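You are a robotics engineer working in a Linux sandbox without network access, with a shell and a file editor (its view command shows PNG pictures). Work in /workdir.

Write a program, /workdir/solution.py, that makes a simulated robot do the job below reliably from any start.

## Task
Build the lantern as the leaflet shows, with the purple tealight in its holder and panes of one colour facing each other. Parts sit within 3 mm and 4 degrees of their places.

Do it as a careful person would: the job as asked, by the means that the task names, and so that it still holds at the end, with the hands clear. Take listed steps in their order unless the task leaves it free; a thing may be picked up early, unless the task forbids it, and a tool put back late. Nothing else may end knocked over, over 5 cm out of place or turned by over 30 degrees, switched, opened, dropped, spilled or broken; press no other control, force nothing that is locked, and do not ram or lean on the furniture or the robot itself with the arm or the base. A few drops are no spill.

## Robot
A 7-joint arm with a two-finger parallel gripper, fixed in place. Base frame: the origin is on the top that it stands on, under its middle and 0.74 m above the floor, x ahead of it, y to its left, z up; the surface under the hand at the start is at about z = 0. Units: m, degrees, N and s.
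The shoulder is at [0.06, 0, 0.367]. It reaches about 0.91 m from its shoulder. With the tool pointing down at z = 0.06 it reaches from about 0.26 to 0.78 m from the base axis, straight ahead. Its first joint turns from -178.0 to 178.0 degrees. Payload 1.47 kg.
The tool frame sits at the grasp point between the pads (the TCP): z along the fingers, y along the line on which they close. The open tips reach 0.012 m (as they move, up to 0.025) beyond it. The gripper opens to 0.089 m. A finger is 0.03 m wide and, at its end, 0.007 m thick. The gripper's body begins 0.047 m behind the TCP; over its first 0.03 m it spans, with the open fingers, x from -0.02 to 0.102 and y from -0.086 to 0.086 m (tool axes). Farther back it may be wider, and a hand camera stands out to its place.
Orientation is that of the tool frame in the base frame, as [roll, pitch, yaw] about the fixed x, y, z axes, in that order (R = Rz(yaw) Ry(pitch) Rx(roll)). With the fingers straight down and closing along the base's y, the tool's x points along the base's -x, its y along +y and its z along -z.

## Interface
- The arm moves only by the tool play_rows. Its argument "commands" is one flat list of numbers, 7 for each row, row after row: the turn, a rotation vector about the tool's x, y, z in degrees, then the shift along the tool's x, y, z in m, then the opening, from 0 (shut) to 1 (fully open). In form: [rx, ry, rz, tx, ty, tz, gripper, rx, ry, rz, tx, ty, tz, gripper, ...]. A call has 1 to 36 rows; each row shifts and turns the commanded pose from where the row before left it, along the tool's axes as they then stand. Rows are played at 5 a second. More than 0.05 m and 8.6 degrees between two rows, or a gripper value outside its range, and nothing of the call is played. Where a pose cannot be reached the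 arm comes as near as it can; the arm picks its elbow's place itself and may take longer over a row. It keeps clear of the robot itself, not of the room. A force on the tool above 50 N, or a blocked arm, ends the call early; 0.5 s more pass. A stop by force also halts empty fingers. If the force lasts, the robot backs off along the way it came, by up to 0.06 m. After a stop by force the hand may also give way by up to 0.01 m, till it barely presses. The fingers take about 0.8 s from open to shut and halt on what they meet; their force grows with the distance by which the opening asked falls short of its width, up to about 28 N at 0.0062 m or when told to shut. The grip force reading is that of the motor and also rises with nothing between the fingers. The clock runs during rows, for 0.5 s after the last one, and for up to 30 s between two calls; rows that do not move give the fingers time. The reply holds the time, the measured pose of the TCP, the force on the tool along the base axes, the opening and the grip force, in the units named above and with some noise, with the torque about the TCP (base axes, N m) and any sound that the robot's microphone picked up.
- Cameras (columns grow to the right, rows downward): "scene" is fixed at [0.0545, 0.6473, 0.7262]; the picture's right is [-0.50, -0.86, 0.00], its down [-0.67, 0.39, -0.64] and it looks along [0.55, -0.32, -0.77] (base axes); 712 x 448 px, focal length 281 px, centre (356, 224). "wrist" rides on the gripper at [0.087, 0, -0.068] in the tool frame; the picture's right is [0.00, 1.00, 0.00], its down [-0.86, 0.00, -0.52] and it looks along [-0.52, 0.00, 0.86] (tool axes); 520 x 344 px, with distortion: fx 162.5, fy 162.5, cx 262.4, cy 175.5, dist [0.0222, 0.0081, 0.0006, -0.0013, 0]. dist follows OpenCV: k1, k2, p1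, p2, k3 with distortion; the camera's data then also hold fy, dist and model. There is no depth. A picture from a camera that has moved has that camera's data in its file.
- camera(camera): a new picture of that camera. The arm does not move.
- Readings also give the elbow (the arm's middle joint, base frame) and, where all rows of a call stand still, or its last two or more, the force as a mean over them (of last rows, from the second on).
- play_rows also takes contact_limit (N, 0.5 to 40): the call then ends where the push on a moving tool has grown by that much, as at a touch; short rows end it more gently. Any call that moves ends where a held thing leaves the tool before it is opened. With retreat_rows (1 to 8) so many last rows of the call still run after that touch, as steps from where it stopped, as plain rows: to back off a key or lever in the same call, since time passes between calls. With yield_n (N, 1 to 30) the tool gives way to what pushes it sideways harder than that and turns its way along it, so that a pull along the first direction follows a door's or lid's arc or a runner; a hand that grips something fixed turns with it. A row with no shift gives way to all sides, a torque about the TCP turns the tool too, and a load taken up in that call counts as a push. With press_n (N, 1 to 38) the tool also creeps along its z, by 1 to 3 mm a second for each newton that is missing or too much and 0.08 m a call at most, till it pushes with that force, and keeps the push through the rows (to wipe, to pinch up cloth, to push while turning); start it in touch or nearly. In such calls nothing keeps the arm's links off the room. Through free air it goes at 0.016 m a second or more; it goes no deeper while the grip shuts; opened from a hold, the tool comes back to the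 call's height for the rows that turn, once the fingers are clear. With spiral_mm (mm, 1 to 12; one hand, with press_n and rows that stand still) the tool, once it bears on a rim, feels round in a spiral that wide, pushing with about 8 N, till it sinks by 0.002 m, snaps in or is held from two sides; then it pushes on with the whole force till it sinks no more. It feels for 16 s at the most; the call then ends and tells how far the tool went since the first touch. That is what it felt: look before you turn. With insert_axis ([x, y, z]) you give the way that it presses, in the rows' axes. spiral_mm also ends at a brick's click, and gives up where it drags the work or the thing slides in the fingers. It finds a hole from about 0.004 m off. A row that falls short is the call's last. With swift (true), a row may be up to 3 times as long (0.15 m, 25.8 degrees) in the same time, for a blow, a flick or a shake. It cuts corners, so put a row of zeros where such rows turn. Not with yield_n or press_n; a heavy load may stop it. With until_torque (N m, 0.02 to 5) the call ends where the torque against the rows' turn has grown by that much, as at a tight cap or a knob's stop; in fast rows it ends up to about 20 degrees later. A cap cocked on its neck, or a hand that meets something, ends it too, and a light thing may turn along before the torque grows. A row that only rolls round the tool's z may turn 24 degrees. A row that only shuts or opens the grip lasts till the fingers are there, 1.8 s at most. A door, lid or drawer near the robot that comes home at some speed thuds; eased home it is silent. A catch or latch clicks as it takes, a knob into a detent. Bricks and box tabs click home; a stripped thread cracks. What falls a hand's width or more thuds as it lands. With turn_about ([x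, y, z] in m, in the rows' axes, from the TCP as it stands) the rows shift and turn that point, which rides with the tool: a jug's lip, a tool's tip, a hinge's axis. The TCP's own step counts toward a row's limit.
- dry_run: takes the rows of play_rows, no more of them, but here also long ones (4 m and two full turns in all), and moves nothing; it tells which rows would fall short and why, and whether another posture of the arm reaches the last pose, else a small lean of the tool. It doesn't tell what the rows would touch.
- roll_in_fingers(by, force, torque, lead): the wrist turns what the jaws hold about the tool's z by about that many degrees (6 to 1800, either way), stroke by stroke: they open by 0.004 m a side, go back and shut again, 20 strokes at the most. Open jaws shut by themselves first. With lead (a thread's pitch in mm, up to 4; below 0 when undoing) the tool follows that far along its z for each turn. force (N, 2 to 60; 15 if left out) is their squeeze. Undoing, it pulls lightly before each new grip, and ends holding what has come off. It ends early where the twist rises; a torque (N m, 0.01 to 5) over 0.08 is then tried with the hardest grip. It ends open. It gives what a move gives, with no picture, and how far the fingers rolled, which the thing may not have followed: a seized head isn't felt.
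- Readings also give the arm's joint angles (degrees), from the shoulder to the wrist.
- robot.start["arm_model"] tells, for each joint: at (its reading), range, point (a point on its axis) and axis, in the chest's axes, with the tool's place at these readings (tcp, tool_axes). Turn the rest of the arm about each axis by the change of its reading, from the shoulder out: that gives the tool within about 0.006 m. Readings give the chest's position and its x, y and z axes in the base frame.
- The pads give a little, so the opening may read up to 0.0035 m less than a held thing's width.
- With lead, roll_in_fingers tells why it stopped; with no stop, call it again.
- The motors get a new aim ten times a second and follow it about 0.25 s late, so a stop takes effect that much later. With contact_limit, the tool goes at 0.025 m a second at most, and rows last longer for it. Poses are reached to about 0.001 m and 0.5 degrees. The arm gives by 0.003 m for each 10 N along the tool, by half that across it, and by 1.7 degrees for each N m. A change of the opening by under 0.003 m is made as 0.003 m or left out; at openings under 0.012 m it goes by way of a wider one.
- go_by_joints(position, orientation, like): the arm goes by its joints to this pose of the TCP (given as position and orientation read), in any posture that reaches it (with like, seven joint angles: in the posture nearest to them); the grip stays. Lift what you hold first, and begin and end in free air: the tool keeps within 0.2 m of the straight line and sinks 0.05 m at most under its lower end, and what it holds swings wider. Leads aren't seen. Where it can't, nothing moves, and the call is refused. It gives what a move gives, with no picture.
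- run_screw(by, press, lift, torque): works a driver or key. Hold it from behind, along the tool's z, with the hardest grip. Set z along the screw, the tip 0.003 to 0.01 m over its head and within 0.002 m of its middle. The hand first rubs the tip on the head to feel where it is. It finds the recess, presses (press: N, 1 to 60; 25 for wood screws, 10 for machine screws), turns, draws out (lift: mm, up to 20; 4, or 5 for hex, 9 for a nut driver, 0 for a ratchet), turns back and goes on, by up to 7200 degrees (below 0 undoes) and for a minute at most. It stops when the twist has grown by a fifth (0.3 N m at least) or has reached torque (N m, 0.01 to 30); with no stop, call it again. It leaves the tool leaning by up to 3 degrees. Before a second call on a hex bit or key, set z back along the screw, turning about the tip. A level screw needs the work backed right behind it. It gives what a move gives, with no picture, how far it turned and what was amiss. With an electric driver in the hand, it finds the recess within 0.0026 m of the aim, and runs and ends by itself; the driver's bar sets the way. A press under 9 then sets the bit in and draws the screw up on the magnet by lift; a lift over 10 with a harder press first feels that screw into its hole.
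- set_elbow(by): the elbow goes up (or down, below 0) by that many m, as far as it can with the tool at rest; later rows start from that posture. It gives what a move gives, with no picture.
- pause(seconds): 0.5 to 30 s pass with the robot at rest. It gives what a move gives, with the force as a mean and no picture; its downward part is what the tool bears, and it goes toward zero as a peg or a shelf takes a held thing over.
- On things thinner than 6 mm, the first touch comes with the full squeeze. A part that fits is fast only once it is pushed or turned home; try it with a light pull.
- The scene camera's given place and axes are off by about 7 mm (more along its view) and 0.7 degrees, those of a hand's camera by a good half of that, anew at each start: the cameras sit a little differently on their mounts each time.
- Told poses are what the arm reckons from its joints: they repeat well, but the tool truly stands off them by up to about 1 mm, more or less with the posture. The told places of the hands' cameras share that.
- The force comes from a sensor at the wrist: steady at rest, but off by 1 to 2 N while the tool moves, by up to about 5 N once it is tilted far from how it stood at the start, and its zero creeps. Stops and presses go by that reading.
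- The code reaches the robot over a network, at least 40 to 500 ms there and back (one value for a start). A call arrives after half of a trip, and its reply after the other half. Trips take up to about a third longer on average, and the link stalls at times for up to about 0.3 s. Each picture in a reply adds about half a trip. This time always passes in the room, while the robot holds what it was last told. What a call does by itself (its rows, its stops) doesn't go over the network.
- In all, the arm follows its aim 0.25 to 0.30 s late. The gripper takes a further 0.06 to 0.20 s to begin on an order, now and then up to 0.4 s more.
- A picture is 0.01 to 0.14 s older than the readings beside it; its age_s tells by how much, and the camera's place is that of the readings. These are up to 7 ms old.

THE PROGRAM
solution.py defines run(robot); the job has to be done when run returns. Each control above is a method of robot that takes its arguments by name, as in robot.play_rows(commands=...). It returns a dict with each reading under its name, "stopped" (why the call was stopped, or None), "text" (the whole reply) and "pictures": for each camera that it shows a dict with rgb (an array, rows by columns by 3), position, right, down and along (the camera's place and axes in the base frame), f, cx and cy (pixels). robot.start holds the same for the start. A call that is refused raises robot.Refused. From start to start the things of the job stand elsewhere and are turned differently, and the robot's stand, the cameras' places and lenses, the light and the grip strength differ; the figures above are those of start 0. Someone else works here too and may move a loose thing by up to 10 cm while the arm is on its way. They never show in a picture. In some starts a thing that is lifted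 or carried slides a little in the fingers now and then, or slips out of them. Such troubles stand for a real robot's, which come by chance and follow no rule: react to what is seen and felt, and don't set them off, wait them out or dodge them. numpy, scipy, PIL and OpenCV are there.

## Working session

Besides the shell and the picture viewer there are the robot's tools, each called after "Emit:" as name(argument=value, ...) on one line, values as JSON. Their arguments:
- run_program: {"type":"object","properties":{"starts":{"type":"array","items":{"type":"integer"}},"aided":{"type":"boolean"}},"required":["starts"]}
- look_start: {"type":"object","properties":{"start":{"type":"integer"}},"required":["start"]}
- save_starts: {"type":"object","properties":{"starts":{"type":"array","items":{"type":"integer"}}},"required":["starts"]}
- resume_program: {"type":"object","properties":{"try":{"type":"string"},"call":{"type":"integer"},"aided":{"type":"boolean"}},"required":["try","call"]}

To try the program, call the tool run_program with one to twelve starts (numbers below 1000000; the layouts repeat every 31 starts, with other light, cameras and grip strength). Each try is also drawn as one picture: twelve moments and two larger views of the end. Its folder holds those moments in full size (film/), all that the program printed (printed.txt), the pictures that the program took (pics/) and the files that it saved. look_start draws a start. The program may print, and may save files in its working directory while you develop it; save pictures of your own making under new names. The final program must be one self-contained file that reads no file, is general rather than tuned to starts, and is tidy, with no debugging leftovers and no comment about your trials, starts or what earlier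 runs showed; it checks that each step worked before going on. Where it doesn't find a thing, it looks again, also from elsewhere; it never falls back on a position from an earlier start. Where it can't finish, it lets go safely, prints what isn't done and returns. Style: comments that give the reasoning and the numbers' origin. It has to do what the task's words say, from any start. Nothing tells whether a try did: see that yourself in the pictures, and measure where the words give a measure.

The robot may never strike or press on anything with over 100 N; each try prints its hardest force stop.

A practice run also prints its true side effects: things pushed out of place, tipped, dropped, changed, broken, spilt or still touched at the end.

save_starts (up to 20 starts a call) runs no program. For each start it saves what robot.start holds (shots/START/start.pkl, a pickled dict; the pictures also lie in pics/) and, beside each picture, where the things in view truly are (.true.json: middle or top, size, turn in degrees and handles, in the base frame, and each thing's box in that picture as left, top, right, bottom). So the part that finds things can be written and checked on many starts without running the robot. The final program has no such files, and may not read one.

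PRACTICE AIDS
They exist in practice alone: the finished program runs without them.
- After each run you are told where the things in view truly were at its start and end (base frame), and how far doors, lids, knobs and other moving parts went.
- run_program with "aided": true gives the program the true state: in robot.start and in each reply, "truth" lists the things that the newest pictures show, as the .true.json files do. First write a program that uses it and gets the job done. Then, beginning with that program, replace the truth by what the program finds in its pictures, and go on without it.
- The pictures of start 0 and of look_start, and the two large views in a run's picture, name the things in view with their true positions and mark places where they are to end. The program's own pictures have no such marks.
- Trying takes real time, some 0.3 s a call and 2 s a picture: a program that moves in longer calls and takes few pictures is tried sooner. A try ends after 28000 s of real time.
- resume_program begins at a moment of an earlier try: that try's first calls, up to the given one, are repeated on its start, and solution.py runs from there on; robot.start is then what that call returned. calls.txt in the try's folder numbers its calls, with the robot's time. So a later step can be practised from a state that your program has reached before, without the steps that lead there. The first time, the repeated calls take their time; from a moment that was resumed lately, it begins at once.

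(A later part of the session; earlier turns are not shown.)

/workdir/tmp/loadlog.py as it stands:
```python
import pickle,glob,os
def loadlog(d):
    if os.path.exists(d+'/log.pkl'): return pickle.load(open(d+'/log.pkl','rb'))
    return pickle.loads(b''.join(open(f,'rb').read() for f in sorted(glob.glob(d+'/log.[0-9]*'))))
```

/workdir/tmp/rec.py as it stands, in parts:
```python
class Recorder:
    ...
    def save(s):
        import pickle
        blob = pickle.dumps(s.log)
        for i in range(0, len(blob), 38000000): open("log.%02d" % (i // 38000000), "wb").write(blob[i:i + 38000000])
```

View /workdir/runs/037_start34/film.png

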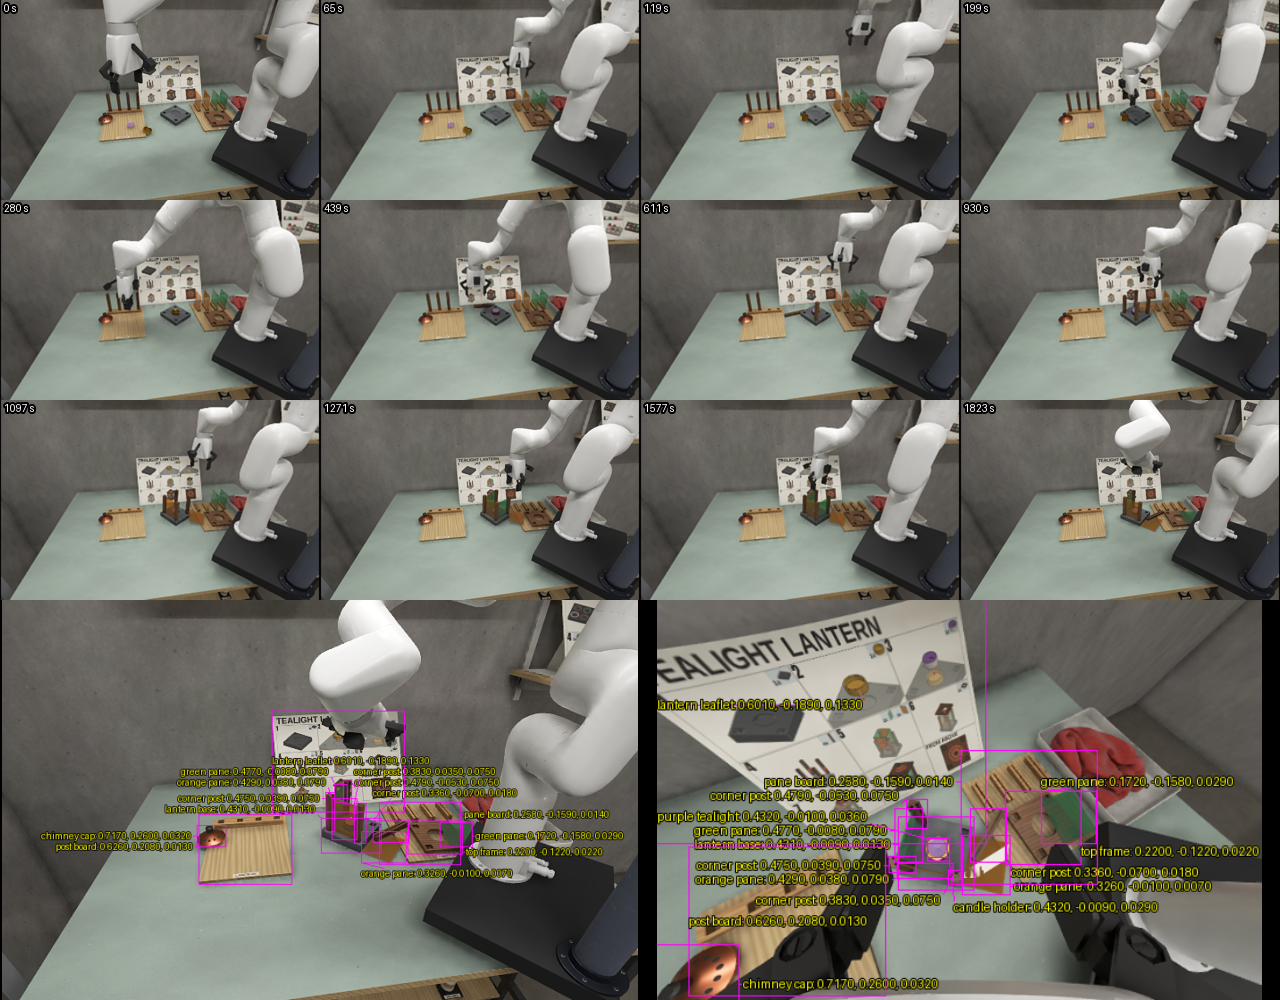

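```bash
cd /workdir && ls runs/037_start34/pics | tr '\n' ' ' | cut -c1-2500; echo; sed -n 165,178p runs/037_start34/calls.txt | cut -c1-200; sed -n 278,298p runs/037_start34/calls.txt | cut -c1-200
```

```text
1003_wrist.json 1003_wrist.png 1006_wrist.json 1006_wrist.png 1008_wrist.json 1008_wrist.png 1010_wrist.json 1010_wrist.png 1022_wrist.json 1022_wrist.png 1027_wrist.json 1027_wrist.png 1031_wrist.json 1031_wrist.png 1041_wrist.json 1041_wrist.png 1046_wrist.json 1046_wrist.png 1051_wrist.json 1051_wrist.png 1053_wrist.json 1053_wrist.png 1056_wrist.json 1056_wrist.png 1058_wrist.json 1058_wrist.png 1060_wrist.json 1060_wrist.png 1062_wrist.json 1062_wrist.png 1065_wrist.json 1065_wrist.png 1068_wrist.json 1068_wrist.png 1070_wrist.json 1070_wrist.png 1079_wrist.json 1079_wrist.png 1081_wrist.json 1081_wrist.png 1083_wrist.json 1083_wrist.png 1092_wrist.json 1092_wrist.png 1094_wrist.json 1094_wrist.png 1096_wrist.json 1096_wrist.png 1100_wrist.json 1100_wrist.png 1104_wrist.json 1104_wrist.png 1108_wrist.json 1108_wrist.png 1122_wrist.json 1122_wrist.png 1126_wrist.json 1126_wrist.png 1130_wrist.json 1130_wrist.png 1140_wrist.json 1140_wrist.png 1142_wrist.json 1142_wrist.png 1144_wrist.json 1144_wrist.png 1150_wrist.json 1150_wrist.png 858_wrist.json 858_wrist.png 859_scene.json 859_scene.png 860_wrist.json 860_wrist.png 864_wrist.json 864_wrist.png 869_wrist.json 869_wrist.png 874_wrist.json 874_wrist.png 876_wrist.json 876_wrist.png 879_wrist.json 879_wrist.png 881_wrist.json 881_wrist.png 883_wrist.json 883_wrist.png 885_wrist.json 885_wrist.png 888_wrist.json 888_wrist.png 890_wrist.json 890_wrist.png 892_wrist.json 892_wrist.png 894_wrist.json 894_wrist.png 899_wrist.json 899_wrist.png 903_wrist.json 903_wrist.png 914_wrist.json 914_wrist.png 916_wrist.json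 916_wrist.png 918_wrist.json 918_wrist.png 922_wrist.json 922_wrist.png 924_wrist.json 924_wrist.png 926_wrist.json 926_wrist.png 928_wrist.json 928_wrist.png 931_wrist.json 931_wrist.png 933_wrist.json 933_wrist.png 935_wrist.json 935_wrist.png 937_wrist.json 937_wrist.png 941_wrist.json 941_wrist.png 943_wrist.json 943_wrist.png 945_wrist.json 945_wrist.png 947_wrist.json 947_wrist.png 951_wrist.json 951_wrist.png 955_wrist.json 955_wrist.png 966_wrist.json 966_wrist.png 970_wrist.json 970_wrist.png 972_wrist.json 972_wrist.png 977_wrist.json 977_wrist.png 979_wrist.json 979_wrist.png 981_wrist.json 981_wrist.png 983_wrist.json 983_wrist.png 986_wrist.json 986_wrist.png 989_wrist.json 989_wrist.png 991_wrist.json 991_wrist.png 993_wrist.json 993_wrist.png 996_wrist.json 996_wrist.png 998_wrist.json 998_wrist.png 

165 291.2 s play_rows
166 292.0 s play_rows
167 292.8 s play_rows
168 293.8 s play_rows
169 294.6 s play_rows
170 295.4 s play_rows
171 296.2 s play_rows
172 299.6 s play_rows
173 301.2 s play_rows
174 302.6 s play_rows
175 303.8 s play_rows
176 304.8 s play_rows
177 307.5 s go_by_joints
178 309.1 s play_rows
278 474.8 s go_by_joints
279 476.1 s go_by_joints
280 479.5 s play_rows
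281 479.6 s camera
282 480.4 s play_rows
283 482.2 s play_rows
284 483.0 s play_rows
285 483.8 s play_rows
286 484.6 s play_rows
287 488.1 s play_rows
288 488.9 s play_rows
289 492.1 s play_rows
290 493.3 s play_rows
291 494.5 s play_rows
292 496.1 s play_rows
293 498.3 s go_by_joints
294 499.8 s go_by_joints
295 500.8 s play_rows
296 502.6 s play_rows
297 502.7 s camera
298 506.5 s go_by_joints
```

```bash
cd /workdir && python -c "
from PIL import Image
import numpy as np
n=['1003','1022','1027','1126','1130','1140','1142','1144','1150']
ims=[Image.open('runs/037_start34/pics/%s_wrist.png'%k) for k in n]
W=Image.new('RGB',(520*3,344*3))
for i,m in enumerate(ims): W.paste(m,(520*(i%3),344*(i//3)))
W.save('tmp/v.png')"; tail -22 runs/037_start34/calls.txt | tr '\n' ';'; cat src/60_cell.py
```

```text
1078 1789.1 s go_by_joints;1079 1790.9 s play_rows;1080 1791.0 s camera;1081 1793.0 s go_by_joints;1082 1793.1 s camera;1083 1794.4 s go_by_joints;1084 1794.5 s camera;1085 1796.6 s play_rows;1086 1798.1 s play_rows;1087 1800.4 s go_by_joints;1088 1802.7 s go_by_joints;1089 1808.1 s play_rows;1090 1808.1 s camera;1091 1812.0 s play_rows;1092 1812.8 s play_rows;1093 1813.6 s play_rows;1094 1814.5 s play_rows;1095 1816.3 s play_rows;1096 1818.7 s play_rows;1097 1820.0 s play_rows;1098 1822.0 s play_rows;1099 1823.2 s go_by_joints;# --------------------------------------------------------------------------
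# Moving and looking among the things on the table
# --------------------------------------------------------------------------

TABLE = box((-2, 2), (-2, 2), (-0.1, 0))
# In the table's frame: the wall behind it, a shelf 0.72 m up, and the racks at both its ends.
ROOM = np.array([box((0.38, 0.6), (-0.8, 0.8), (0, 1)), box((0.05, 0.6), (-0.8, 0.8), (0.71, 1)),
                 box((-0.6, 0.6), (0.62, 0.8), (0, 1)), box((-0.6, 0.6), (-0.8, -0.62), (0, 1))])
# Room for things that have not been found: as tall as the leaflet at first, then as a full tray.
TALL, LOW = (box((-2, 2), (-2, 2), (-0.1, z)) for z in (0.28, 0.07))
HEAP = box((-0.034, 0.034), (-0.034, 0.034), (0, 0.055))     # a piece of the tray, or of what else lies about
FINGERS = [0, 1, 4, 5]      # the fingers' ends among the hand's boxes
HOVER = 0.045               # this far over a grip, the fingertips are 15 mm clear of any part


def hover(T, height=HOVER):
    """The tool's pose drawn upward, square to the jaws so that they pass the part's sides."""
    up = (0, 0, 1) - T[2, 1] * T[:3, 1]
    return shift(*height * up / np.linalg.norm(up)) @ T


class Cell:
    """The robot, and what it knows of the things round it."""

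    def __init__(self, robot):
        self.robot, self.arm = robot, Arm(robot)
        self.kinematics = self.arm.kinematics
        self.mount_error = np.zeros(6)
        pictures = robot.start["pictures"]
        self.first_view = View(pictures["wrist"], self.arm.pose, FULL_GAP, self.mount_error)
        scene = View(pictures["scene"], self.arm.pose, FULL_GAP, np.zeros(6))
        self.table = find_table([scene, self.first_view], self.arm.pose)
        self.clutter, self.racks, self.heaps = TALL, [], []
        self.fixed, self.loose, self.built = [], [], []     # the first built part is the base
        self.held = self.grip = None

    def parts(self, *but):
        return [part for part in self.fixed + self.loose + self.built if part not in but]

    def obstacles(self, *but):
        return np.array([*PEDESTAL, TABLE, *self.table @ ROOM, *self.racks,
                         *(b for part in self.parts(*but) for b in part.boxes)])

    def screens(self, *but):
        """The boxes that may hide a part."""
        in_hand = list(self.arm.pose @ carried(self.held.kind, self.grip)) if self.held else []
        return [*PEDESTAL, *self.racks, *opaque(self.parts(*but)), *in_hand]

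    def outline(self):
        """The boxes that ride with the tool."""
        in_hand = carried(self.held.kind, self.grip) if self.held else []
        return np.array([*hand_boxes(self.arm.gap), *in_hand])

    def elbow_room(self, joints, obstacles):
        """Whether the forearm is clear of all but the pedestal, which the robot minds itself."""
        return (joints is not None
                and clearance(self.kinematics.forearm(joints), obstacles[len(PEDESTAL):]) > 0.01)

    def strain(self, T, grip, obstacles):
        """How awkward it is to grip or let go at a pose; infinite where hand or arm can't."""
        hand = hand_boxes(grip.opening)
        hands = np.array([T @ hand_boxes(grip.width), T @ hand, hover(T, 0.02) @ hand, hover(T) @ hand])
        fingers = clearance(hands[:, FINGERS], obstacles)
        if fingers < -0.0005:       # their boxes are that much wider than they are
            return np.inf
        # Only the fingers may go down among the heaps, and feel their way there.
        body = clearance(np.delete(hands[1:], FINGERS, 1), [*obstacles, *self.heaps])
        if body < 0.004:
            return np.inf
        joints = self.kinematics.solve(T)
        if not self.elbow_room(joints, obstacles) or self.kinematics.solve(hover(T), joints) is None:
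            return np.inf
        # About one point each: 5 mm less room for a finger, 10 mm for the body, a wrist rolled
        # by 130 degrees, and an elbow 10 degrees nearer to straight or 4 degrees to its stop.
        return (max(0.0, 0.01 - fingers) * 200 + (0.03 - body) * 100 + (joints[6] / 130) ** 2
                + max(0.0, 70 - joints[3]) / 10 + max(0.0, joints[3] - 174) / 4)

    def eased(self, T, height):
        """T raised to a height, and drawn into the easy middle of the arm's reach, under the shelf."""
        outward = (T[:3, 3] - self.kinematics.shoulder) * (1, 1, 0)
        radius = np.linalg.norm(outward)
        ease = outward * (np.clip(radius, 0.32, 0.58) / radius - 1)
        return shift(*ease[:2], max(height, min(T[2, 3], 0.36)) - T[2, 3]) @ T

    def climbs(self, T, height):
        """Ways from T up to a height: straight, toward easier reach, or first out from under something."""
        top = self.eased(T, height)
        rise = shift(z=(top - T)[2, 3])
        yield [T, rise @ T]
        for share in (0.0, 0.4, 0.7):
            yield [T, between(T, rise @ T, share), top]
        for length, angle in itertools.product((0.04, 0.08), range(0, 360, 45)):
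            aside = shift(*length * unit(angle)) @ T
            yield [T, aside, rise @ aside]

    def find_way(self, start, goal, outline, obstacles):
        """The lowest clear way to the goal: up in lines, across by the joints, down in lines."""
        kinematics = self.kinematics

        def climb(T, height, margin):
            # A tight end is allowed, as long as the way does not make it tighter.
            margin = min(margin, clearance(T @ outline, obstacles) - 0.002)
            awkward = kinematics.solve(T) is None       # as the arm may stand at the start
            for way in self.climbs(T, height):
                poses = [P for A, B in zip(way, way[1:]) for P in steps(A, B, 0.012)]
                samples = poses[-1:] if awkward else poses[::-5]
                if (all(clearance(P @ outline, obstacles) > margin for P in poses)
                        and all(self.elbow_room(kinematics.solve(P), obstacles) for P in samples)):
                    return way
            return None

        def clear(joints):
            boxes = kinematics.forward(joints)[0] @ outline
            return (clearance(boxes, [*obstacles, self.clutter]) > 0.02
                    and self.elbow_room(joints, obstacles))

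        for margin, height in itertools.product((0.012, 0.004), np.arange(0.12, 0.41, 0.035)):
            up = climb(start, height, margin)
            down = up and climb(goal, height, margin)
            if down:
                ends = kinematics.solve(up[-1]), kinematics.solve(down[-1])
                if all(map(clear, np.linspace(*ends, int(np.ptp(ends, axis=0).max() / 1.5) + 2))):
                    return up[1:], ends, down[::-1]
        return None

    def travel(self, goal, **guard):
        """Goes to the goal, the last stretch under the guard; False if there is no clear way."""
        way = self.find_way(self.arm.aim, goal, self.outline(), self.obstacles())
        if way is None:
            return False
        up, joints, down = way
        self.move(*up)
        # The robot goes the faster the longer the hop, so a load is carried in short ones.
        self.check(self.arm.swing(down[0], *joints, hop_size=12 if self.held else 45))
        self.move(*down[1:], **guard)
        return True

    def move(self, *poses, **guard):
        for T in poses:
            if not np.allclose(T, self.arm.aim):
                self.check(self.arm.line(T, **guard))

    def check(self, stopped):
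        if stopped:
            raise Trouble(f"the arm stopped on its way ({stopped})")

    def picture(self):
        picture = self.robot.camera(camera="wrist")["pictures"]["wrist"]
        return View(picture, self.arm.pose, self.arm.gap, self.mount_error)

    def picture_from(self, T):
        """A picture past the open fingers, or None if there is no clear way to that pose."""
        if not self.travel(T):
            return None
        if self.arm.opening < 1:
            self.arm.grip(FULL_GAP)
        return self.picture()

    def look_at(self, part, side):
        """Takes a picture of a part from about `side` degrees round from straight beyond it.

        Near 45 degrees from above, a round part's outline tells the most about its lean.
        """
        azimuth = self.kinematics.azimuth(part.middle)
        camera = (inverse(self.first_view.tool) @ self.first_view.told)[:3, 3]
        obstacles, options = [*self.obstacles(), self.clutter], []
        screens = self.screens(part) if part.kind is not LANTERN else opaque(self.fixed + self.loose)
        for far, slant, aside, twist, outward in itertools.product(
                (0.17, 0.21, 0.26, 0.32), (45, 30), (0, 25, -25), (0, 45, -45), (0, 25)):
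            toward = unit(azimuth + side + aside)
            eye = part.middle + far * (np.sin(np.radians(slant)) * toward
                                       + (0, 0, np.cos(np.radians(slant))))
            T = turn(*-outward * unit(azimuth + 90)) @ hand_down(azimuth + side + aside + twist)
            T[:3, 3] = eye - T[:3, :3] @ camera
            if clearance(T @ hand_boxes(FULL_GAP), obstacles) > 0.022:
                points = apply(part.pose, part.kind.edges(apply(inverse(part.pose), eye))[::3, :3])
                unseen = 1 - self.first_view.moved(T).sees(points, screens).mean()
                cost = 12 * far - slant / 20 + abs(aside) / 30 + abs(twist) / 90 + outward / 30
                options.append((cost + 6 * unseen, T))
        reachable = (T for _, T in sorted(options, key=by_cost) if self.kinematics.solve(T) is not None)
        return next(filter(None, map(self.picture_from, itertools.islice(reachable, 12))), None)

    def look_round(self, part, sides):
        if wrap(bearing(self.arm.aim[:3, 0]) - self.kinematics.azimuth(self.arm.aim[:3, 3])) > 0:
            sides = sides[::-1]         # begin on the side that the camera is on
        views = [view for view in (self.look_at(part, side) for side in sides) if view]
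        if not views:
            raise Trouble(f"there is no room to look at the {part.kind.name}")
        return views

    def look_over_table(self, stagger):
        """Pictures of the whole table top, from an outer and an inner ring above it."""
        ahead, views = bearing(self.table[:3, 0]), []
        outer = [(angle, 0.56, 0, 3) for angle in (-15, 17, 49, 81)]
        inner = [(angle, 0.38, 155, 8) for angle in (75, 45, 15, -15)]
        for angle, farthest, twist, pitch in outer + inner:
            azimuth = ahead + angle + stagger
            for radius in np.arange(farthest, 0.3, -0.03):
                place = self.kinematics.shoulder * (1, 1, 0) + radius * unit(azimuth) + (0, 0, 0.35)
                T = shift(*place) @ hand_down(azimuth + twist, pitch)
                if clearance(T @ hand_boxes(FULL_GAP), self.table @ ROOM) > 0.025:
                    view = self.picture_from(T)
                    if view:
                        views.append(view)
                        break
        if len(views) < 4:
            raise Trouble("there is no room to look over the table")
        return views
```

View /workdir/tmp/v.png

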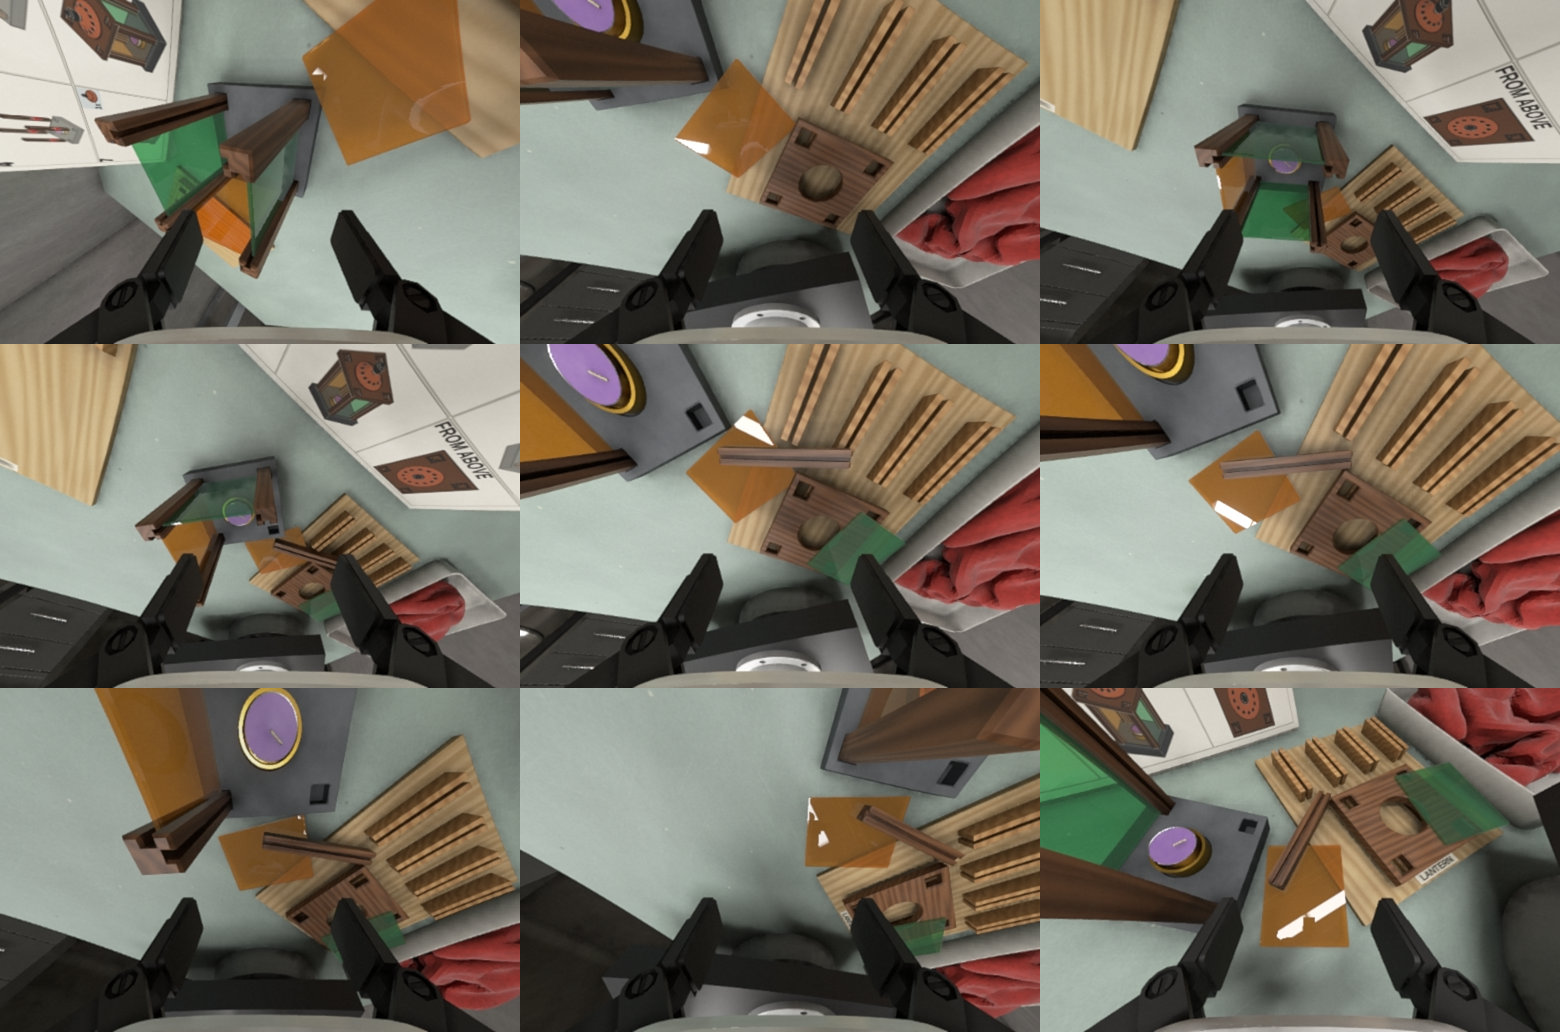

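```bash
cd /workdir && python -c "
from PIL import Image,ImageDraw
import numpy as np
n=['1070','1083','1092','1096','1100','1104','1108','1122','1126']
ims=[Image.open('runs/037_start34/pics/%s_wrist.png'%k) for k in n]
W=Image.new('RGB',(520*3,344*3))
for i,m in enumerate(ims):
    ImageDraw.Draw(m).text((5,5),n[i],fill='red');W.paste(m,(520*(i%3),344*(i//3)))
W.save('tmp/v.png')"; cd tmp; python -c "
from loadlog import loadlog
import numpy as np
np.set_printoptions(precision=3,suppress=True,linewidth=200)
L=loadlog('/workdir/runs/037_start34')
for i in list(range(169,176))+list(range(228,268)):
    n,k,r=L[i]
    if isinstance(r,str): print(i,n,r[:80]);continue
    print(i,n,{a:b for a,b in k.items() if a not in('commands','position','orientation','like','camera')},r.get('t'),r.get('position'),r.get('orientation'),r.get('force'),(r.get('stopped') or '')[:40], 'SOUND' if 'sound' in r['text'] or 'thud' in r['text'] else '')
"
```

```text
169 camera {} None None None None  
170 play_rows {} 1593.5 [0.3814, -0.0269, 0.1348] [179.9, 0.1, 97.9] [-0.5, -1.8, 2.3]  
171 play_rows {} 1595.2 [0.3815, -0.026, 0.2252] [-180.0, 0.0, 99.1] [-0.4, 0.5, 0.3]  
172 go_by_joints {} 1597.1 [0.3348, -0.099, 0.2251] [179.8, -40.0, 112.0] [-1.8, 0.8, 0.2]  
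173 play_rows {'contact_limit': 10} 1602.4 [0.3351, -0.0987, 0.1179] [179.8, -39.9, 112.0] [-1.8, 0.7, 0.1] stopped in row 7: the force on the tool  
174 play_rows {} 1605.7 [0.3361, -0.0985, 0.3661] [179.9, -39.9, 112.0] [-1.8, 1.2, -0.2]  
175 go_by_joints {} 1608.0 [0.3348, -0.2553, 0.348] [-162.3, -4.9, 23.2] [-1.1, 0.9, 0.4]  
228 play_rows {} 1705.0 [0.3786, -0.0908, 0.1872] [-179.7, 0.1, -121.5] [-0.7, 0.9, 0.8]  
229 camera {} None None None None  
230 go_by_joints {} 1708.1 [0.5263, -0.0114, 0.1873] [-179.8, 0.1, -1.4] [-0.8, 0.5, 0.8]  
231 camera {} None None None None  
232 go_by_joints {} 1711.2 [0.3834, 0.077, 0.1873] [179.8, 0.2, 119.0] [-0.4, 0.8, 0.9]  
233 camera {} None None None None  
234 play_rows {} 1713.2 [0.3834, 0.0768, 0.1899] [179.8, 0.1, 118.8] [-0.4, 0.6, 0.7]  
235 go_by_joints {} 1716.0 [0.308, 0.0128, 0.1901] [-180.0, -0.3, 2.1] [-0.7, 0.7, 0.8]  
236 play_rows {} 1717.2 [0.308, 0.0123, 0.1353] [179.9, 0.1, 1.8] [-1.1, 0.5, 1.1]  
237 camera {} None None None None  
238 play_rows {} 1718.8 [0.3082, 0.0127, 0.1909] [179.9, -0.1, 1.8] [-1.1, 0.7, 0.6]  
239 go_by_joints {} 1720.1 [0.3665, -0.0528, 0.1903] [-179.9, 0.0, 12.1] [-0.4, 0.4, 1.0]  
240 play_rows {} 1720.9 [0.3652, -0.0523, 0.1794] [180.0, 0.0, 12.1] [-0.7, 0.6, 0.8]  
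241 camera {} None None None None  
242 play_rows {} 1721.9 [0.3656, -0.0522, 0.1899] [179.9, -0.1, 12.1] [-0.8, 0.7, 0.8]  
243 go_by_joints {} 1724.0 [0.3516, -0.1537, 0.19] [-179.9, 0.3, -73.0] [-0.8, 0.8, 0.9]  
244 play_rows {} 1725.3 [0.3511, -0.1535, 0.1374] [-179.9, 0.0, -72.8] [-0.8, 0.7, 1.0]  
245 camera {} None None None None  
246 play_rows {} 1730.8 [0.3513, -0.1536, 0.1376] [-179.9, 0.0, -72.8] [-0.8, 0.8, 1.1]  
247 play_rows {} 1731.6 [0.3504, -0.1532, 0.1547] [-179.9, 0.0, -72.8] [-1.1, 0.6, 0.7]  
248 go_by_joints {} 1733.6 [0.3404, -0.0927, 0.1566] [170.7, 2.6, 16.4] [-0.6, 0.4, 0.4]  
249 go_by_joints {} 1735.6 [0.3192, -0.0476, 0.1552] [179.9, 20.2, 106.2] [-0.6, 0.5, 0.6]  
250 play_rows {'contact_limit': 10} 1738.6 [0.3199, -0.0479, 0.095] [179.8, 20.2, 106.0] [-0.2, 0.5, 1.3]  
251 play_rows {'contact_limit': 4} 1744.7 [0.3198, -0.0464, 0.0477] [179.8, 20.2, 106.0] [-0.7, 0.2, 2.9] stopped in row 27: the force on the tool 
252 play_rows {'press_n': 5, 'insert_axis': [0.3420201433256687, -1.2246467991473532e-16, 0.9396926207859084]} 1747.5 [0.3113, -0.0175, 0.0403] [179.9, 19.8, 106.0] [-0.1, 0.4, 0.8]  
253 play_rows {} 1748.7 [0.3111, -0.0172, 0.0853] [-180.0, 19.8, 105.9] [-0.1, 0.8, 0.9]  
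254 play_rows {} 1750.2 [0.3112, -0.0178, 0.1553] [179.9, 19.7, 105.9] [-0.3, 0.8, 0.9]  
255 go_by_joints {} 1752.4 [0.293, 0.0396, 0.155] [180.0, 0.0, 7.9] [-0.9, 0.4, 0.6]  
256 play_rows {} 1753.4 [0.2927, 0.0388, 0.1349] [180.0, 0.0, 7.9] [-0.7, 0.7, 0.8]  
257 play_rows {} 1755.2 [0.2925, 0.0388, 0.1347] [180.0, 0.0, 7.9] [-0.7, 0.6, 0.8]  
258 camera {} None None None None  
259 play_rows {} 1756.7 [0.2926, 0.0395, 0.1907] [180.0, -0.1, 7.9] [-0.6, 0.8, 0.8]  
260 go_by_joints {} 1758.3 [0.4541, -0.05, 0.1903] [-180.0, 0.2, -7.4] [-1.0, 0.4, 0.9]  
261 play_rows {} 1759.1 [0.4535, -0.0496, 0.1789] [-180.0, 0.2, -7.3] [-0.7, 0.7, 0.5]  
262 camera {} None None None None  
263 play_rows {} 1760.2 [0.4532, -0.05, 0.19] [-180.0, 0.1, -7.3] [-0.7, 0.5, 0.6]  
264 go_by_joints {} 1762.4 [0.2769, -0.0963, 0.1903] [-179.9, 0.2, -22.0] [-0.6, 0.9, 0.5]  
265 play_rows {} 1763.7 [0.2761, -0.0963, 0.1349] [-179.9, 0.2, -22.0] [-0.6, 0.7, 0.9]  
266 camera {} None None None None  
267 play_rows {} 1768.9 [0.2759, -0.0962, 0.1348] [-179.9, 0.2, -22.0] [-0.9, 0.7, 0.9]  
```

View /workdir/tmp/v.png

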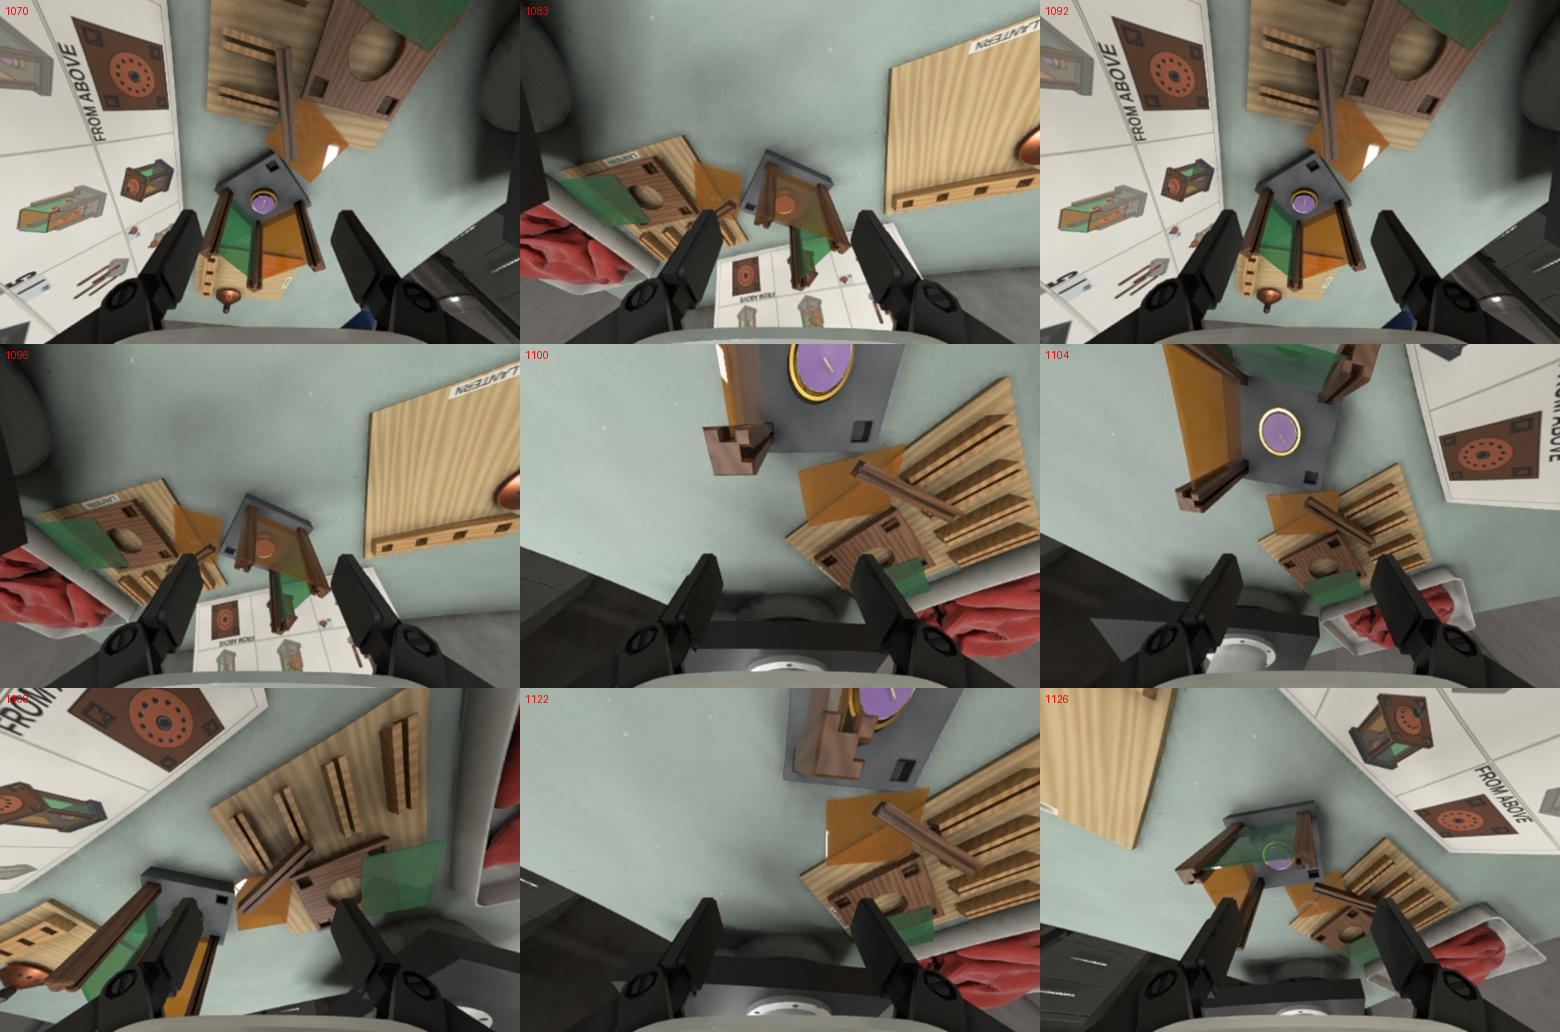

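```bash
cd /workdir && cat src/65_lookout.py; awk '$1>=175 && $1<=245' runs/037_start34/notes.txt | cut -c1-120 | head -70
```

```text
class Lookout(Cell):
    """Keeps what is known of the parts true to what the hand's camera shows."""

    def __init__(self, robot):
        super().__init__(robot)
        self.places = leaflet_places()
        self.unsure = []        # the open places that a part may have got into
        self.doubted = []       # finds that a closer look has not borne out
        self.alarms = []        # where the last look before a grip or a seating has missed a part
        self.taken = []         # parts as they stood when they were drawn from their racks
        self.spots = []         # free spots on the table
        self.stuck = 0          # setbacks since a part last went in

    @property
    def base(self):
        return self.built[0]

    def built_in(self, kind):
        return [part for part in self.built if part.kind is kind]

    def open_places(self, kind=None):
        filled = [part.place for part in self.built]
        return [place for place in self.places if place not in filled and kind in (None, place.kind)]

    def survey(self, stagger):
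        """Finds everything on the table, and sees what is built in."""
        self.clutter = TALL
        views = self.look_over_table(stagger)
        volume = Volume(views, self.table, PEDESTAL)
        self.locate_base(volume)
        leaflet = volume.find(LEAFLET, 1)
        if not leaflet:
            raise Trouble("the leaflet was not found")
        self.fixed = leaflet + volume.find(BOARD, 2)
        grid, bareness = volume.bareness()
        note("found fixed", *[f"{p.rating:.2f}/{err(p)}" for p in self.fixed])
        volume = Volume(views, self.table, [*PEDESTAL, *opaque(leaflet)])
        self.find_loose(volume, leaflet)
        self.clutter, before = LOW, list(self.built)
        if len(self.built) == 1 and self.calibrate(self.look_round(self.base, (-135, -45, 45, 135))) < 0.5:
            raise Trouble("the base is not where it was seen")
        if len(self.built) > 1 or self.unsure:
            self.check_lantern(2 * stagger)
        if self.built != before:
            self.find_loose(volume, leaflet)
        strange = outside(grid, [b for part in self.parts() for b in part.boxes + part.footing]) > 0.03
        self.spots = grid[bareness > 0.07]
        self.heaps = [shift(*point) @ HEAP for point in grid[strange & (bareness < -0.01)]]
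        # A part that stays hidden may come into view as others go, so it holds up only its own step.
        for place in self.open_places()[:None if self.stuck < 2 else 1]:
            if sum(part.kind is place.kind for part in self.loose) < len(self.open_places(place.kind)):
                raise Trouble(f"one {place.kind.name} was not found")

    def find_loose(self, volume, leaflet):
        self.loose = []
        for kind in HOLDER, TEALIGHT, CAP, FRAME, ORANGE, GREEN, POST:      # the least mistakable first
            known = leaflet + self.built + self.loose
            for part in volume.find(kind, len(self.open_places(kind)), known, self.odds):
                part.pose = next(iter(self.racked_poses(part)), part.pose)
                note("found", kind.name, part.rating, err(part))
                self.loose.append(part)
        # A rack stays when its part is taken, and runs on from one post to the next.
        racks = [b for part in self.loose + self.taken for b in part.footing]
        posts = [b for part in self.loose + self.taken if part.kind is POST for b in part.footing]
        racks += [shift(*(B - A)[:3, 3] / 2) @ A
                  for A, B in itertools.combinations(posts, 2) if 0.01 < distance(A, B) < 0.06]
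        self.racks = [b for b in racks if any(clearance(b, board.boxes) < 0 for board in self.fixed[1:])]

    def odds(self, part):
        """A thing can lean or lie in many more ways than stand, so such poses fit more often by chance."""
        tilt = min(lean(part.pose), 45 if part.kind.flip is None else 180 - lean(part.pose))
        doubts = sum(np.linalg.norm(part.middle - other.middle) < 0.015
                     for other in self.doubted if other.kind is part.kind)
        likely = np.interp(tilt, (8, 20, 70, 85), (1, 0.6, 0.6, 1))
        if self.racked_poses(part):
            # Seen through panes, their rack looks like posts; the real ones have a board of their own.
            among_panes = any(distance(part.pose, other.pose) < 0.15 for other in self.loose
                              if isinstance(other.kind, Pane) and other.footing)
            likely = 0.5 if among_panes and part.kind is POST else 2.0
        return likely * 0.5 ** doubts

    def racked_poses(self, part):
        """What stands on a board, or in a socket, is square to that and at a known height."""
        x, y = part.middle[:2]
        unders = [board for board in self.fixed[1:] if outside([(x, y, 0.006)], board.boxes) < 0.005]
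        in_base = np.abs(apply(inverse(self.base.pose), part.middle)[:2])
        if part.kind is POST and np.linalg.norm(in_base - CORNER) < 0.008:
            unders = [self.base]
        poses = []
        for pose, under in itertools.product(part.poses, unders):
            if part.kind.racked and lean(pose) < 8:
                spin = wrap(bearing((inverse(under.pose) @ pose)[:3, 0]), 90)
                poses.append(shift(x, y, part.kind.racked) @ turn(z=bearing(pose[:3, 0]) - spin))
        return poses

    def usual_poses(self, part):
        """How such a part mostly rests near its pose, and how far it may be off from that."""
        kind, pose = part.kind, part.pose
        levels = [shift(*part.middle[:2], z) for z in (0, BOARD.height)]
        usual = [(racked, (0.003, 0.003, 0.0001, 1.5, 1.5, 0.2)) for racked in self.racked_poses(part)]
        if kind.alike is ALL_ROUND and not 12 < lean(pose) < 150:       # flat on the table or a board
            flat = kind.resting(180 * (lean(pose) > 90))
            usual += [(T @ flat, (0.003, 0.003, 0.0002, 0.2, 0.2, 1)) for T in levels
                      if abs(T[2, 3] + kind.middle - part.middle[2]) < 0.005]
        if kind is POST and 20 < lean(pose) < 160:              # on one of its faces
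            usual += [(pose @ turn(z=wrap(bearing(pose[2]), 90)), (0.003, 0.003, 0.005, 3, 3, 0.3))]
        if kind.flip is not None and 80 < lean(pose) < 100 and part.middle[2] < 0.025:      # lying flat
            flat = kind.resting(90, bearing(pose[:3, 2]) + 90)
            usual += [(T @ flat, (0.003, 0.0002, 0.005, 0.2, 3, 0.2)) for T in levels]
        return usual

    def locate_base(self, volume):
        found = volume.find(BASE, 1)
        note("found base", *[f"{p.rating:.2f}/{err(p)}" for p in found])
        if len(self.built) > 1:
            # With a lantern on it little of its colour shows, so its old place is tried as well.
            spins = [bearing((inverse(self.base.pose) @ part.pose)[:3, 0]) for part in found]
            guesses = [part.pose @ turn(z=wrap(spin, 90) - spin) for part, spin in zip(found, spins)]
            self.refit_lantern(volume.views, guesses)
        elif found:
            self.built = found
            self.calibrate(volume.views)
        else:
            raise Trouble("the base was not found")

    def calibrate(self, views):
        """Fits the base and the error of the camera's told place together.

        The base lies flat on the table, so views from all round leave no doubt about either.
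        The error's spread is that of the camera's mount, from the robot's description.
        """
        self.base.pose, share = fit(BASE, self.base.pose, views, BASE.spread, self.screens(self.base),
                                    WIDE, mount_spread=(0.003, 0.003, 0.007, 0.4, 0.4, 0.4))
        note("calibrated", self.mount_error[:3] * 1000, self.mount_error[3:], share, err(self.base))
        return share

    def refit_lantern(self, views, guesses=()):
        """Moves the lantern to where its base is seen, if enough of that shows.

        In its right place half of its edges are found or more; by chance, up to a third.
        """
        base, screens = self.base, self.screens(self.base)
        if sum(len(shown_edges(BASE, base.pose, view, screens)) for view in views) < 25:
            return
        pose, share = max((fit(BASE, guess, views, BASE.spread, screens, reaches)
                           for guess in (base.pose, *guesses) for reaches in (NARROW, WIDE)), key=by_share)
        note("  lantern moved", (pose - base.pose)[:3, 3] * 1000, rotvec(pose @ inverse(base.pose))[2], share, err(Part(BASE, pose)))
        if share < 0.35:
            raise Trouble("the lantern is not where it was")
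        if share > 0.55:
            step = pose @ inverse(base.pose)
            for part in self.built:
                part.pose = step @ part.pose

    def sits(self, part, views, screens):
        """Fits a part within the play of its place, and tells whether it is seen there."""
        kind = part.kind
        part.pose = seat = self.base.pose @ part.place.pose
        if isinstance(kind, Pane):
            note("  sits", kind.name, pane_step(part, views, screens), err(part))
            return pane_step(part, views, screens) > 0.35      # a pane reads 0.5 or more, an empty place up to 0.2
        # A post can lean by 3 degrees in its socket, which is too far for one fit to follow.
        tilts = [2.2 * unit(angle) for angle in range(0, 360, 45) if kind is POST]
        fits = []
        for tilt in [np.zeros(3), *tilts]:
            pivot = seat @ shift(z=0.008) @ turn(*tilt)
            pose, share = fit(kind, pivot @ shift(z=-0.008), views, kind.play, screens, TIGHT, pivot)
            fits.append((pose, share - 0.06 * tilt.any()))
        part.pose, share = max(fits, key=by_share)
        note("  sits", kind.name, share, apply(inverse(seat) @ part.pose, (0, 0, kind.height)) * 1000, err(part))
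        if part in self.built:      # what has gone in seldom comes out again
            return share > kind.proof - 0.1
        if kind is POST:
            pose, clear = face_grooves(part.pose, views, screens)
            note("    grooves", clear, np.allclose(pose, part.pose))
            if clear > 0.12 and not np.allclose(pose, part.pose):
                return False
        return share > kind.proof

    def check_lantern(self, stagger=0):
        """Measures where the lantern stands and how its posts lean, and sees what has gone in."""
        room = Part(LANTERN if self.built_in(TEALIGHT) else BASE, self.base.pose)
        views = self.look_round(room, (stagger - 120, stagger, stagger + 120))
        self.refit_lantern(views)
        for place in list(self.unsure):
            part = Part(place.kind, self.base.pose @ place.pose, place)
            itself = [other for other in self.loose
                      if other.kind is part.kind and np.linalg.norm(other.middle - part.middle) < 0.02]
            if self.sits(part, views, self.screens(*itself)):
                self.loose = [other for other in self.loose if other not in itself]
                self.built.append(part)
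                self.unsure.remove(place)
                self.stuck = 0
        for post in self.built_in(POST):
            # Once panes are in, they hold the posts and hide many of their edges.
            if not self.sits(post, views, self.screens(post)) and self.built[-1].kind is POST:
                self.built.remove(post)
                self.loose.append(post)
                self.unsure.append(post.place)

    def inspect(self, part):
        """Measures a loose part's pose from close by; False if a post's grooves don't show."""
        kind = part.kind
        views = self.look_round(part, (-120, 0, 120) if kind.alike is ALL_ROUND else (-60, 0, 60))
        self.measure(part, views)
        if kind is not POST:
            return True
        for side in (None, 180, 120, -120):
            if side is not None:
                views += filter(None, [self.look_at(part, side)])
            part.pose, clear = face_grooves(part.pose, views, self.screens(part))
            note("  grooves", clear, err(part))
            if clear > 0.07:
                return True
        return False

    def measure(self, part, views):
        """Fits a part from several guesses, since an edge may be taken for its neighbour."""
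        kind, screens = part.kind, self.screens(part)
        part.pose, spread = kind.righted(part.pose, views, screens), (0.005, 0.005, 0.005, 5, 5, 5)
        guesses = [shift(z=z) @ part.pose for z in (0, -0.006, 0.006)]
        if kind.alike is ALL_ROUND:     # these often rest on a board's edge, tilted by up to 25 degrees
            guesses += [part.pose @ kind.tilted(*18 * unit(a)[:2]) for a in range(0, 360, 60)]
            spread = (0.005, 0.005, 0.005, 20, 20, 1)
        elif kind.flip is not None:
            guesses += [part.pose @ shift(z=z) for z in (-0.012, 0.012)]
        if kind is POST:                # its outline changes little as it turns about its length
            guesses += [part.pose @ turn(z=angle) for angle in (22, 45, 67)]
        pose, share = max((fit(kind, guess, views, spread, screens, reaches)
                           for guess in guesses for reaches in (NARROW, WIDE)), key=by_share)
        note("measured", kind.name, share, err(Part(kind, pose)), len(views))
        usual = [fit(kind, guess, views, play, screens, reaches) for reaches in (NARROW, WIDE)
                 for guess, play in self.usual_poses(part) + self.usual_poses(Part(kind, pose))]
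        if usual: note("  usual", max(usual, key=by_share)[1], err(Part(kind, max(usual, key=by_share)[0])))
        # A fit that is free in every way finds up to a tenth more edges by chance. For what
        # stands in a rack there is hardly another way to stand, so there it counts even less.
        handicap = 0.25 if self.racked_poses(Part(kind, pose)) else 0.12
        pose, share = max([(pose, share - handicap), *usual], key=by_share)
        if share < 0.37:
            self.doubted.append(part)
            raise Trouble(f"the {kind.name} is not where it was seen")
        part.pose = kind.righted(pose, views, screens)
        part.level()

    def measure_held(self, view):
        """Held by its round hole or by thin edges, a part turns and shifts by some degrees and mm."""
        kind, tool, fits = self.held.kind, view.tool, []
        jaws = shift(*tool[:3, 3]) @ turn(z=bearing(tool[:3, 1]) - 90)
        in_jaws = inverse(jaws) @ tool @ inverse(self.grip.pose)
        # So near the camera a pixel is 0.5 mm, and the grain of the wood shows as edges too.
        twists = [turn(z=a) if kind is FRAME else turn(y=2 * a) for a in (0, -3, 3)]
        spread = (0.004, 0.001, 0.002, 1, 2, 3)
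        for along, twist, reaches in itertools.product((0, -0.005, 0.005), twists, (WIDE, (20, 12, *WIDE))):
            pivot = jaws @ shift(along) @ twist
            fits.append(fit(kind, pivot @ in_jaws, [view], spread, (), reaches, pivot))
        pose, share = max(fits, key=by_share)
        note("  held", (pose - tool @ inverse(self.grip.pose))[:3, 3] * 1000, rotvec(pose @ self.grip.pose @ inverse(tool)), share, err(Part(kind, pose)))
        if share > 0.5:
            self.grip = self.grip._replace(pose=inverse(pose) @ tool)

    def expect(self, part, view):
        """Makes sure, with the hand over it, that nobody has moved a part since it was measured.

        One picture can tell no more than that, since a shadow's edge may draw its fit 4 mm aside.
        If the part has been missed at this very spot and then found there again, the view is at fault.
        """
        kind, screens = part.kind, self.screens(part)
        if any(np.linalg.norm(part.middle - spot) < 0.003 for spot in self.alarms):
            return
        if len(shown_edges(kind, part.pose, view, screens)) > 25:
            spread, reaches = (kind.play, TIGHT) if part in self.built else ((0.002,) * 3 + (2,) * 3, NARROW)
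            pose, share = fit(kind, part.pose, [view], spread, screens, reaches)
            note("  expect", kind.name, (Part(kind, pose).middle - part.middle) * 1000, share)
            if share < 0.3 or np.linalg.norm(Part(kind, pose).middle - part.middle) > 0.005:
                self.alarms.append(part.middle)
                raise Trouble(f"the {kind.name} is no longer seen where it was")

200 found base 0.26/<-1 0 0 L0/0 y0.6>
200   lantern moved [-2.1 2.2 0.2] 13.92 0.85 <-1 0 0 L0/0 y0.7>
200 found fixed 0.12/<-18 17 4 L1/0 y0.2> 0.50/<-1 1 -8 L0/0 y0.1> 0.06/<85 -88 -9 L0/0 y-1.3>
200 found cap 0.26922482 <-2 -1 -1 L2/0>
200 found top frame 0.10975327 <0 0 1 L1/0 y-0.1>
200 found orange pane 0.19589671 <-1 0 2 L89/90>
207   lantern moved [0.4 0.3 -0.1] -0.17 0.88 <-1 1 0 L0/0 y0.5>
207   sits post 0.73 [0.9 -0.6 130.0] <-1 0 0 L1/0 y-179.6>
207   sits post 0.77 [0.8 -0.5 130.0] <-1 0 0 L0/180 y89.4>
207   sits post 0.18 [1.6 -0.6 130.0] <54 61 39 L1/91 y-61.5>
207   sits post 0.83 [0.7 0.0 130.0] <-1 0 0 L0/180 y90.5>
207 pinch post 0
220   lantern moved [-0.1 -0.3 -0.1] -0.01 0.88 <-1 0 0 L0/0 y0.5>
220   sits post 0.75 [0.8 0.1 130.0] <-1 0 0 L0/0 y-179.6>
220   sits post 0.76 [1.5 -0.5 130.0] <-1 0 0 L1/180 y89.4>
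220   sits post 0.20 [0.9 0.1 130.0] <55 60 39 L0/91 y-61.5>
220   sits post 0.84 [0.0 0.1 130.0] <-1 0 0 L0/180 y90.5>
220 pinch post 0
233   lantern moved [0.1 0.3 -0.0] -0.04 0.89 <-1 1 0 L0/0 y0.4>
233   sits post 0.67 [0.4 -0.5 130.0] <-1 0 0 L0/0 y-179.6>
233   sits post 0.81 [0.8 -0.1 130.0] <-1 0 0 L0/180 y89.4>
233   sits post 0.17 [0.1 -0.6 130.0] <55 61 39 L0/91 y-59.6>
233   sits post 0.86 [0.8 -0.4 130.0] <-1 0 0 L0/180 y90.5>
245 measured orange pane 0.82 <-1 0 1 L90/90> 3
245   usual 0.38 <-1 0 -8 L90/90>
245   plans 0
245   plans 0
245   plans 0
245   plans 0
245 drag orange pane lean 20.00 [-8.2 28.8 0.0] True
```

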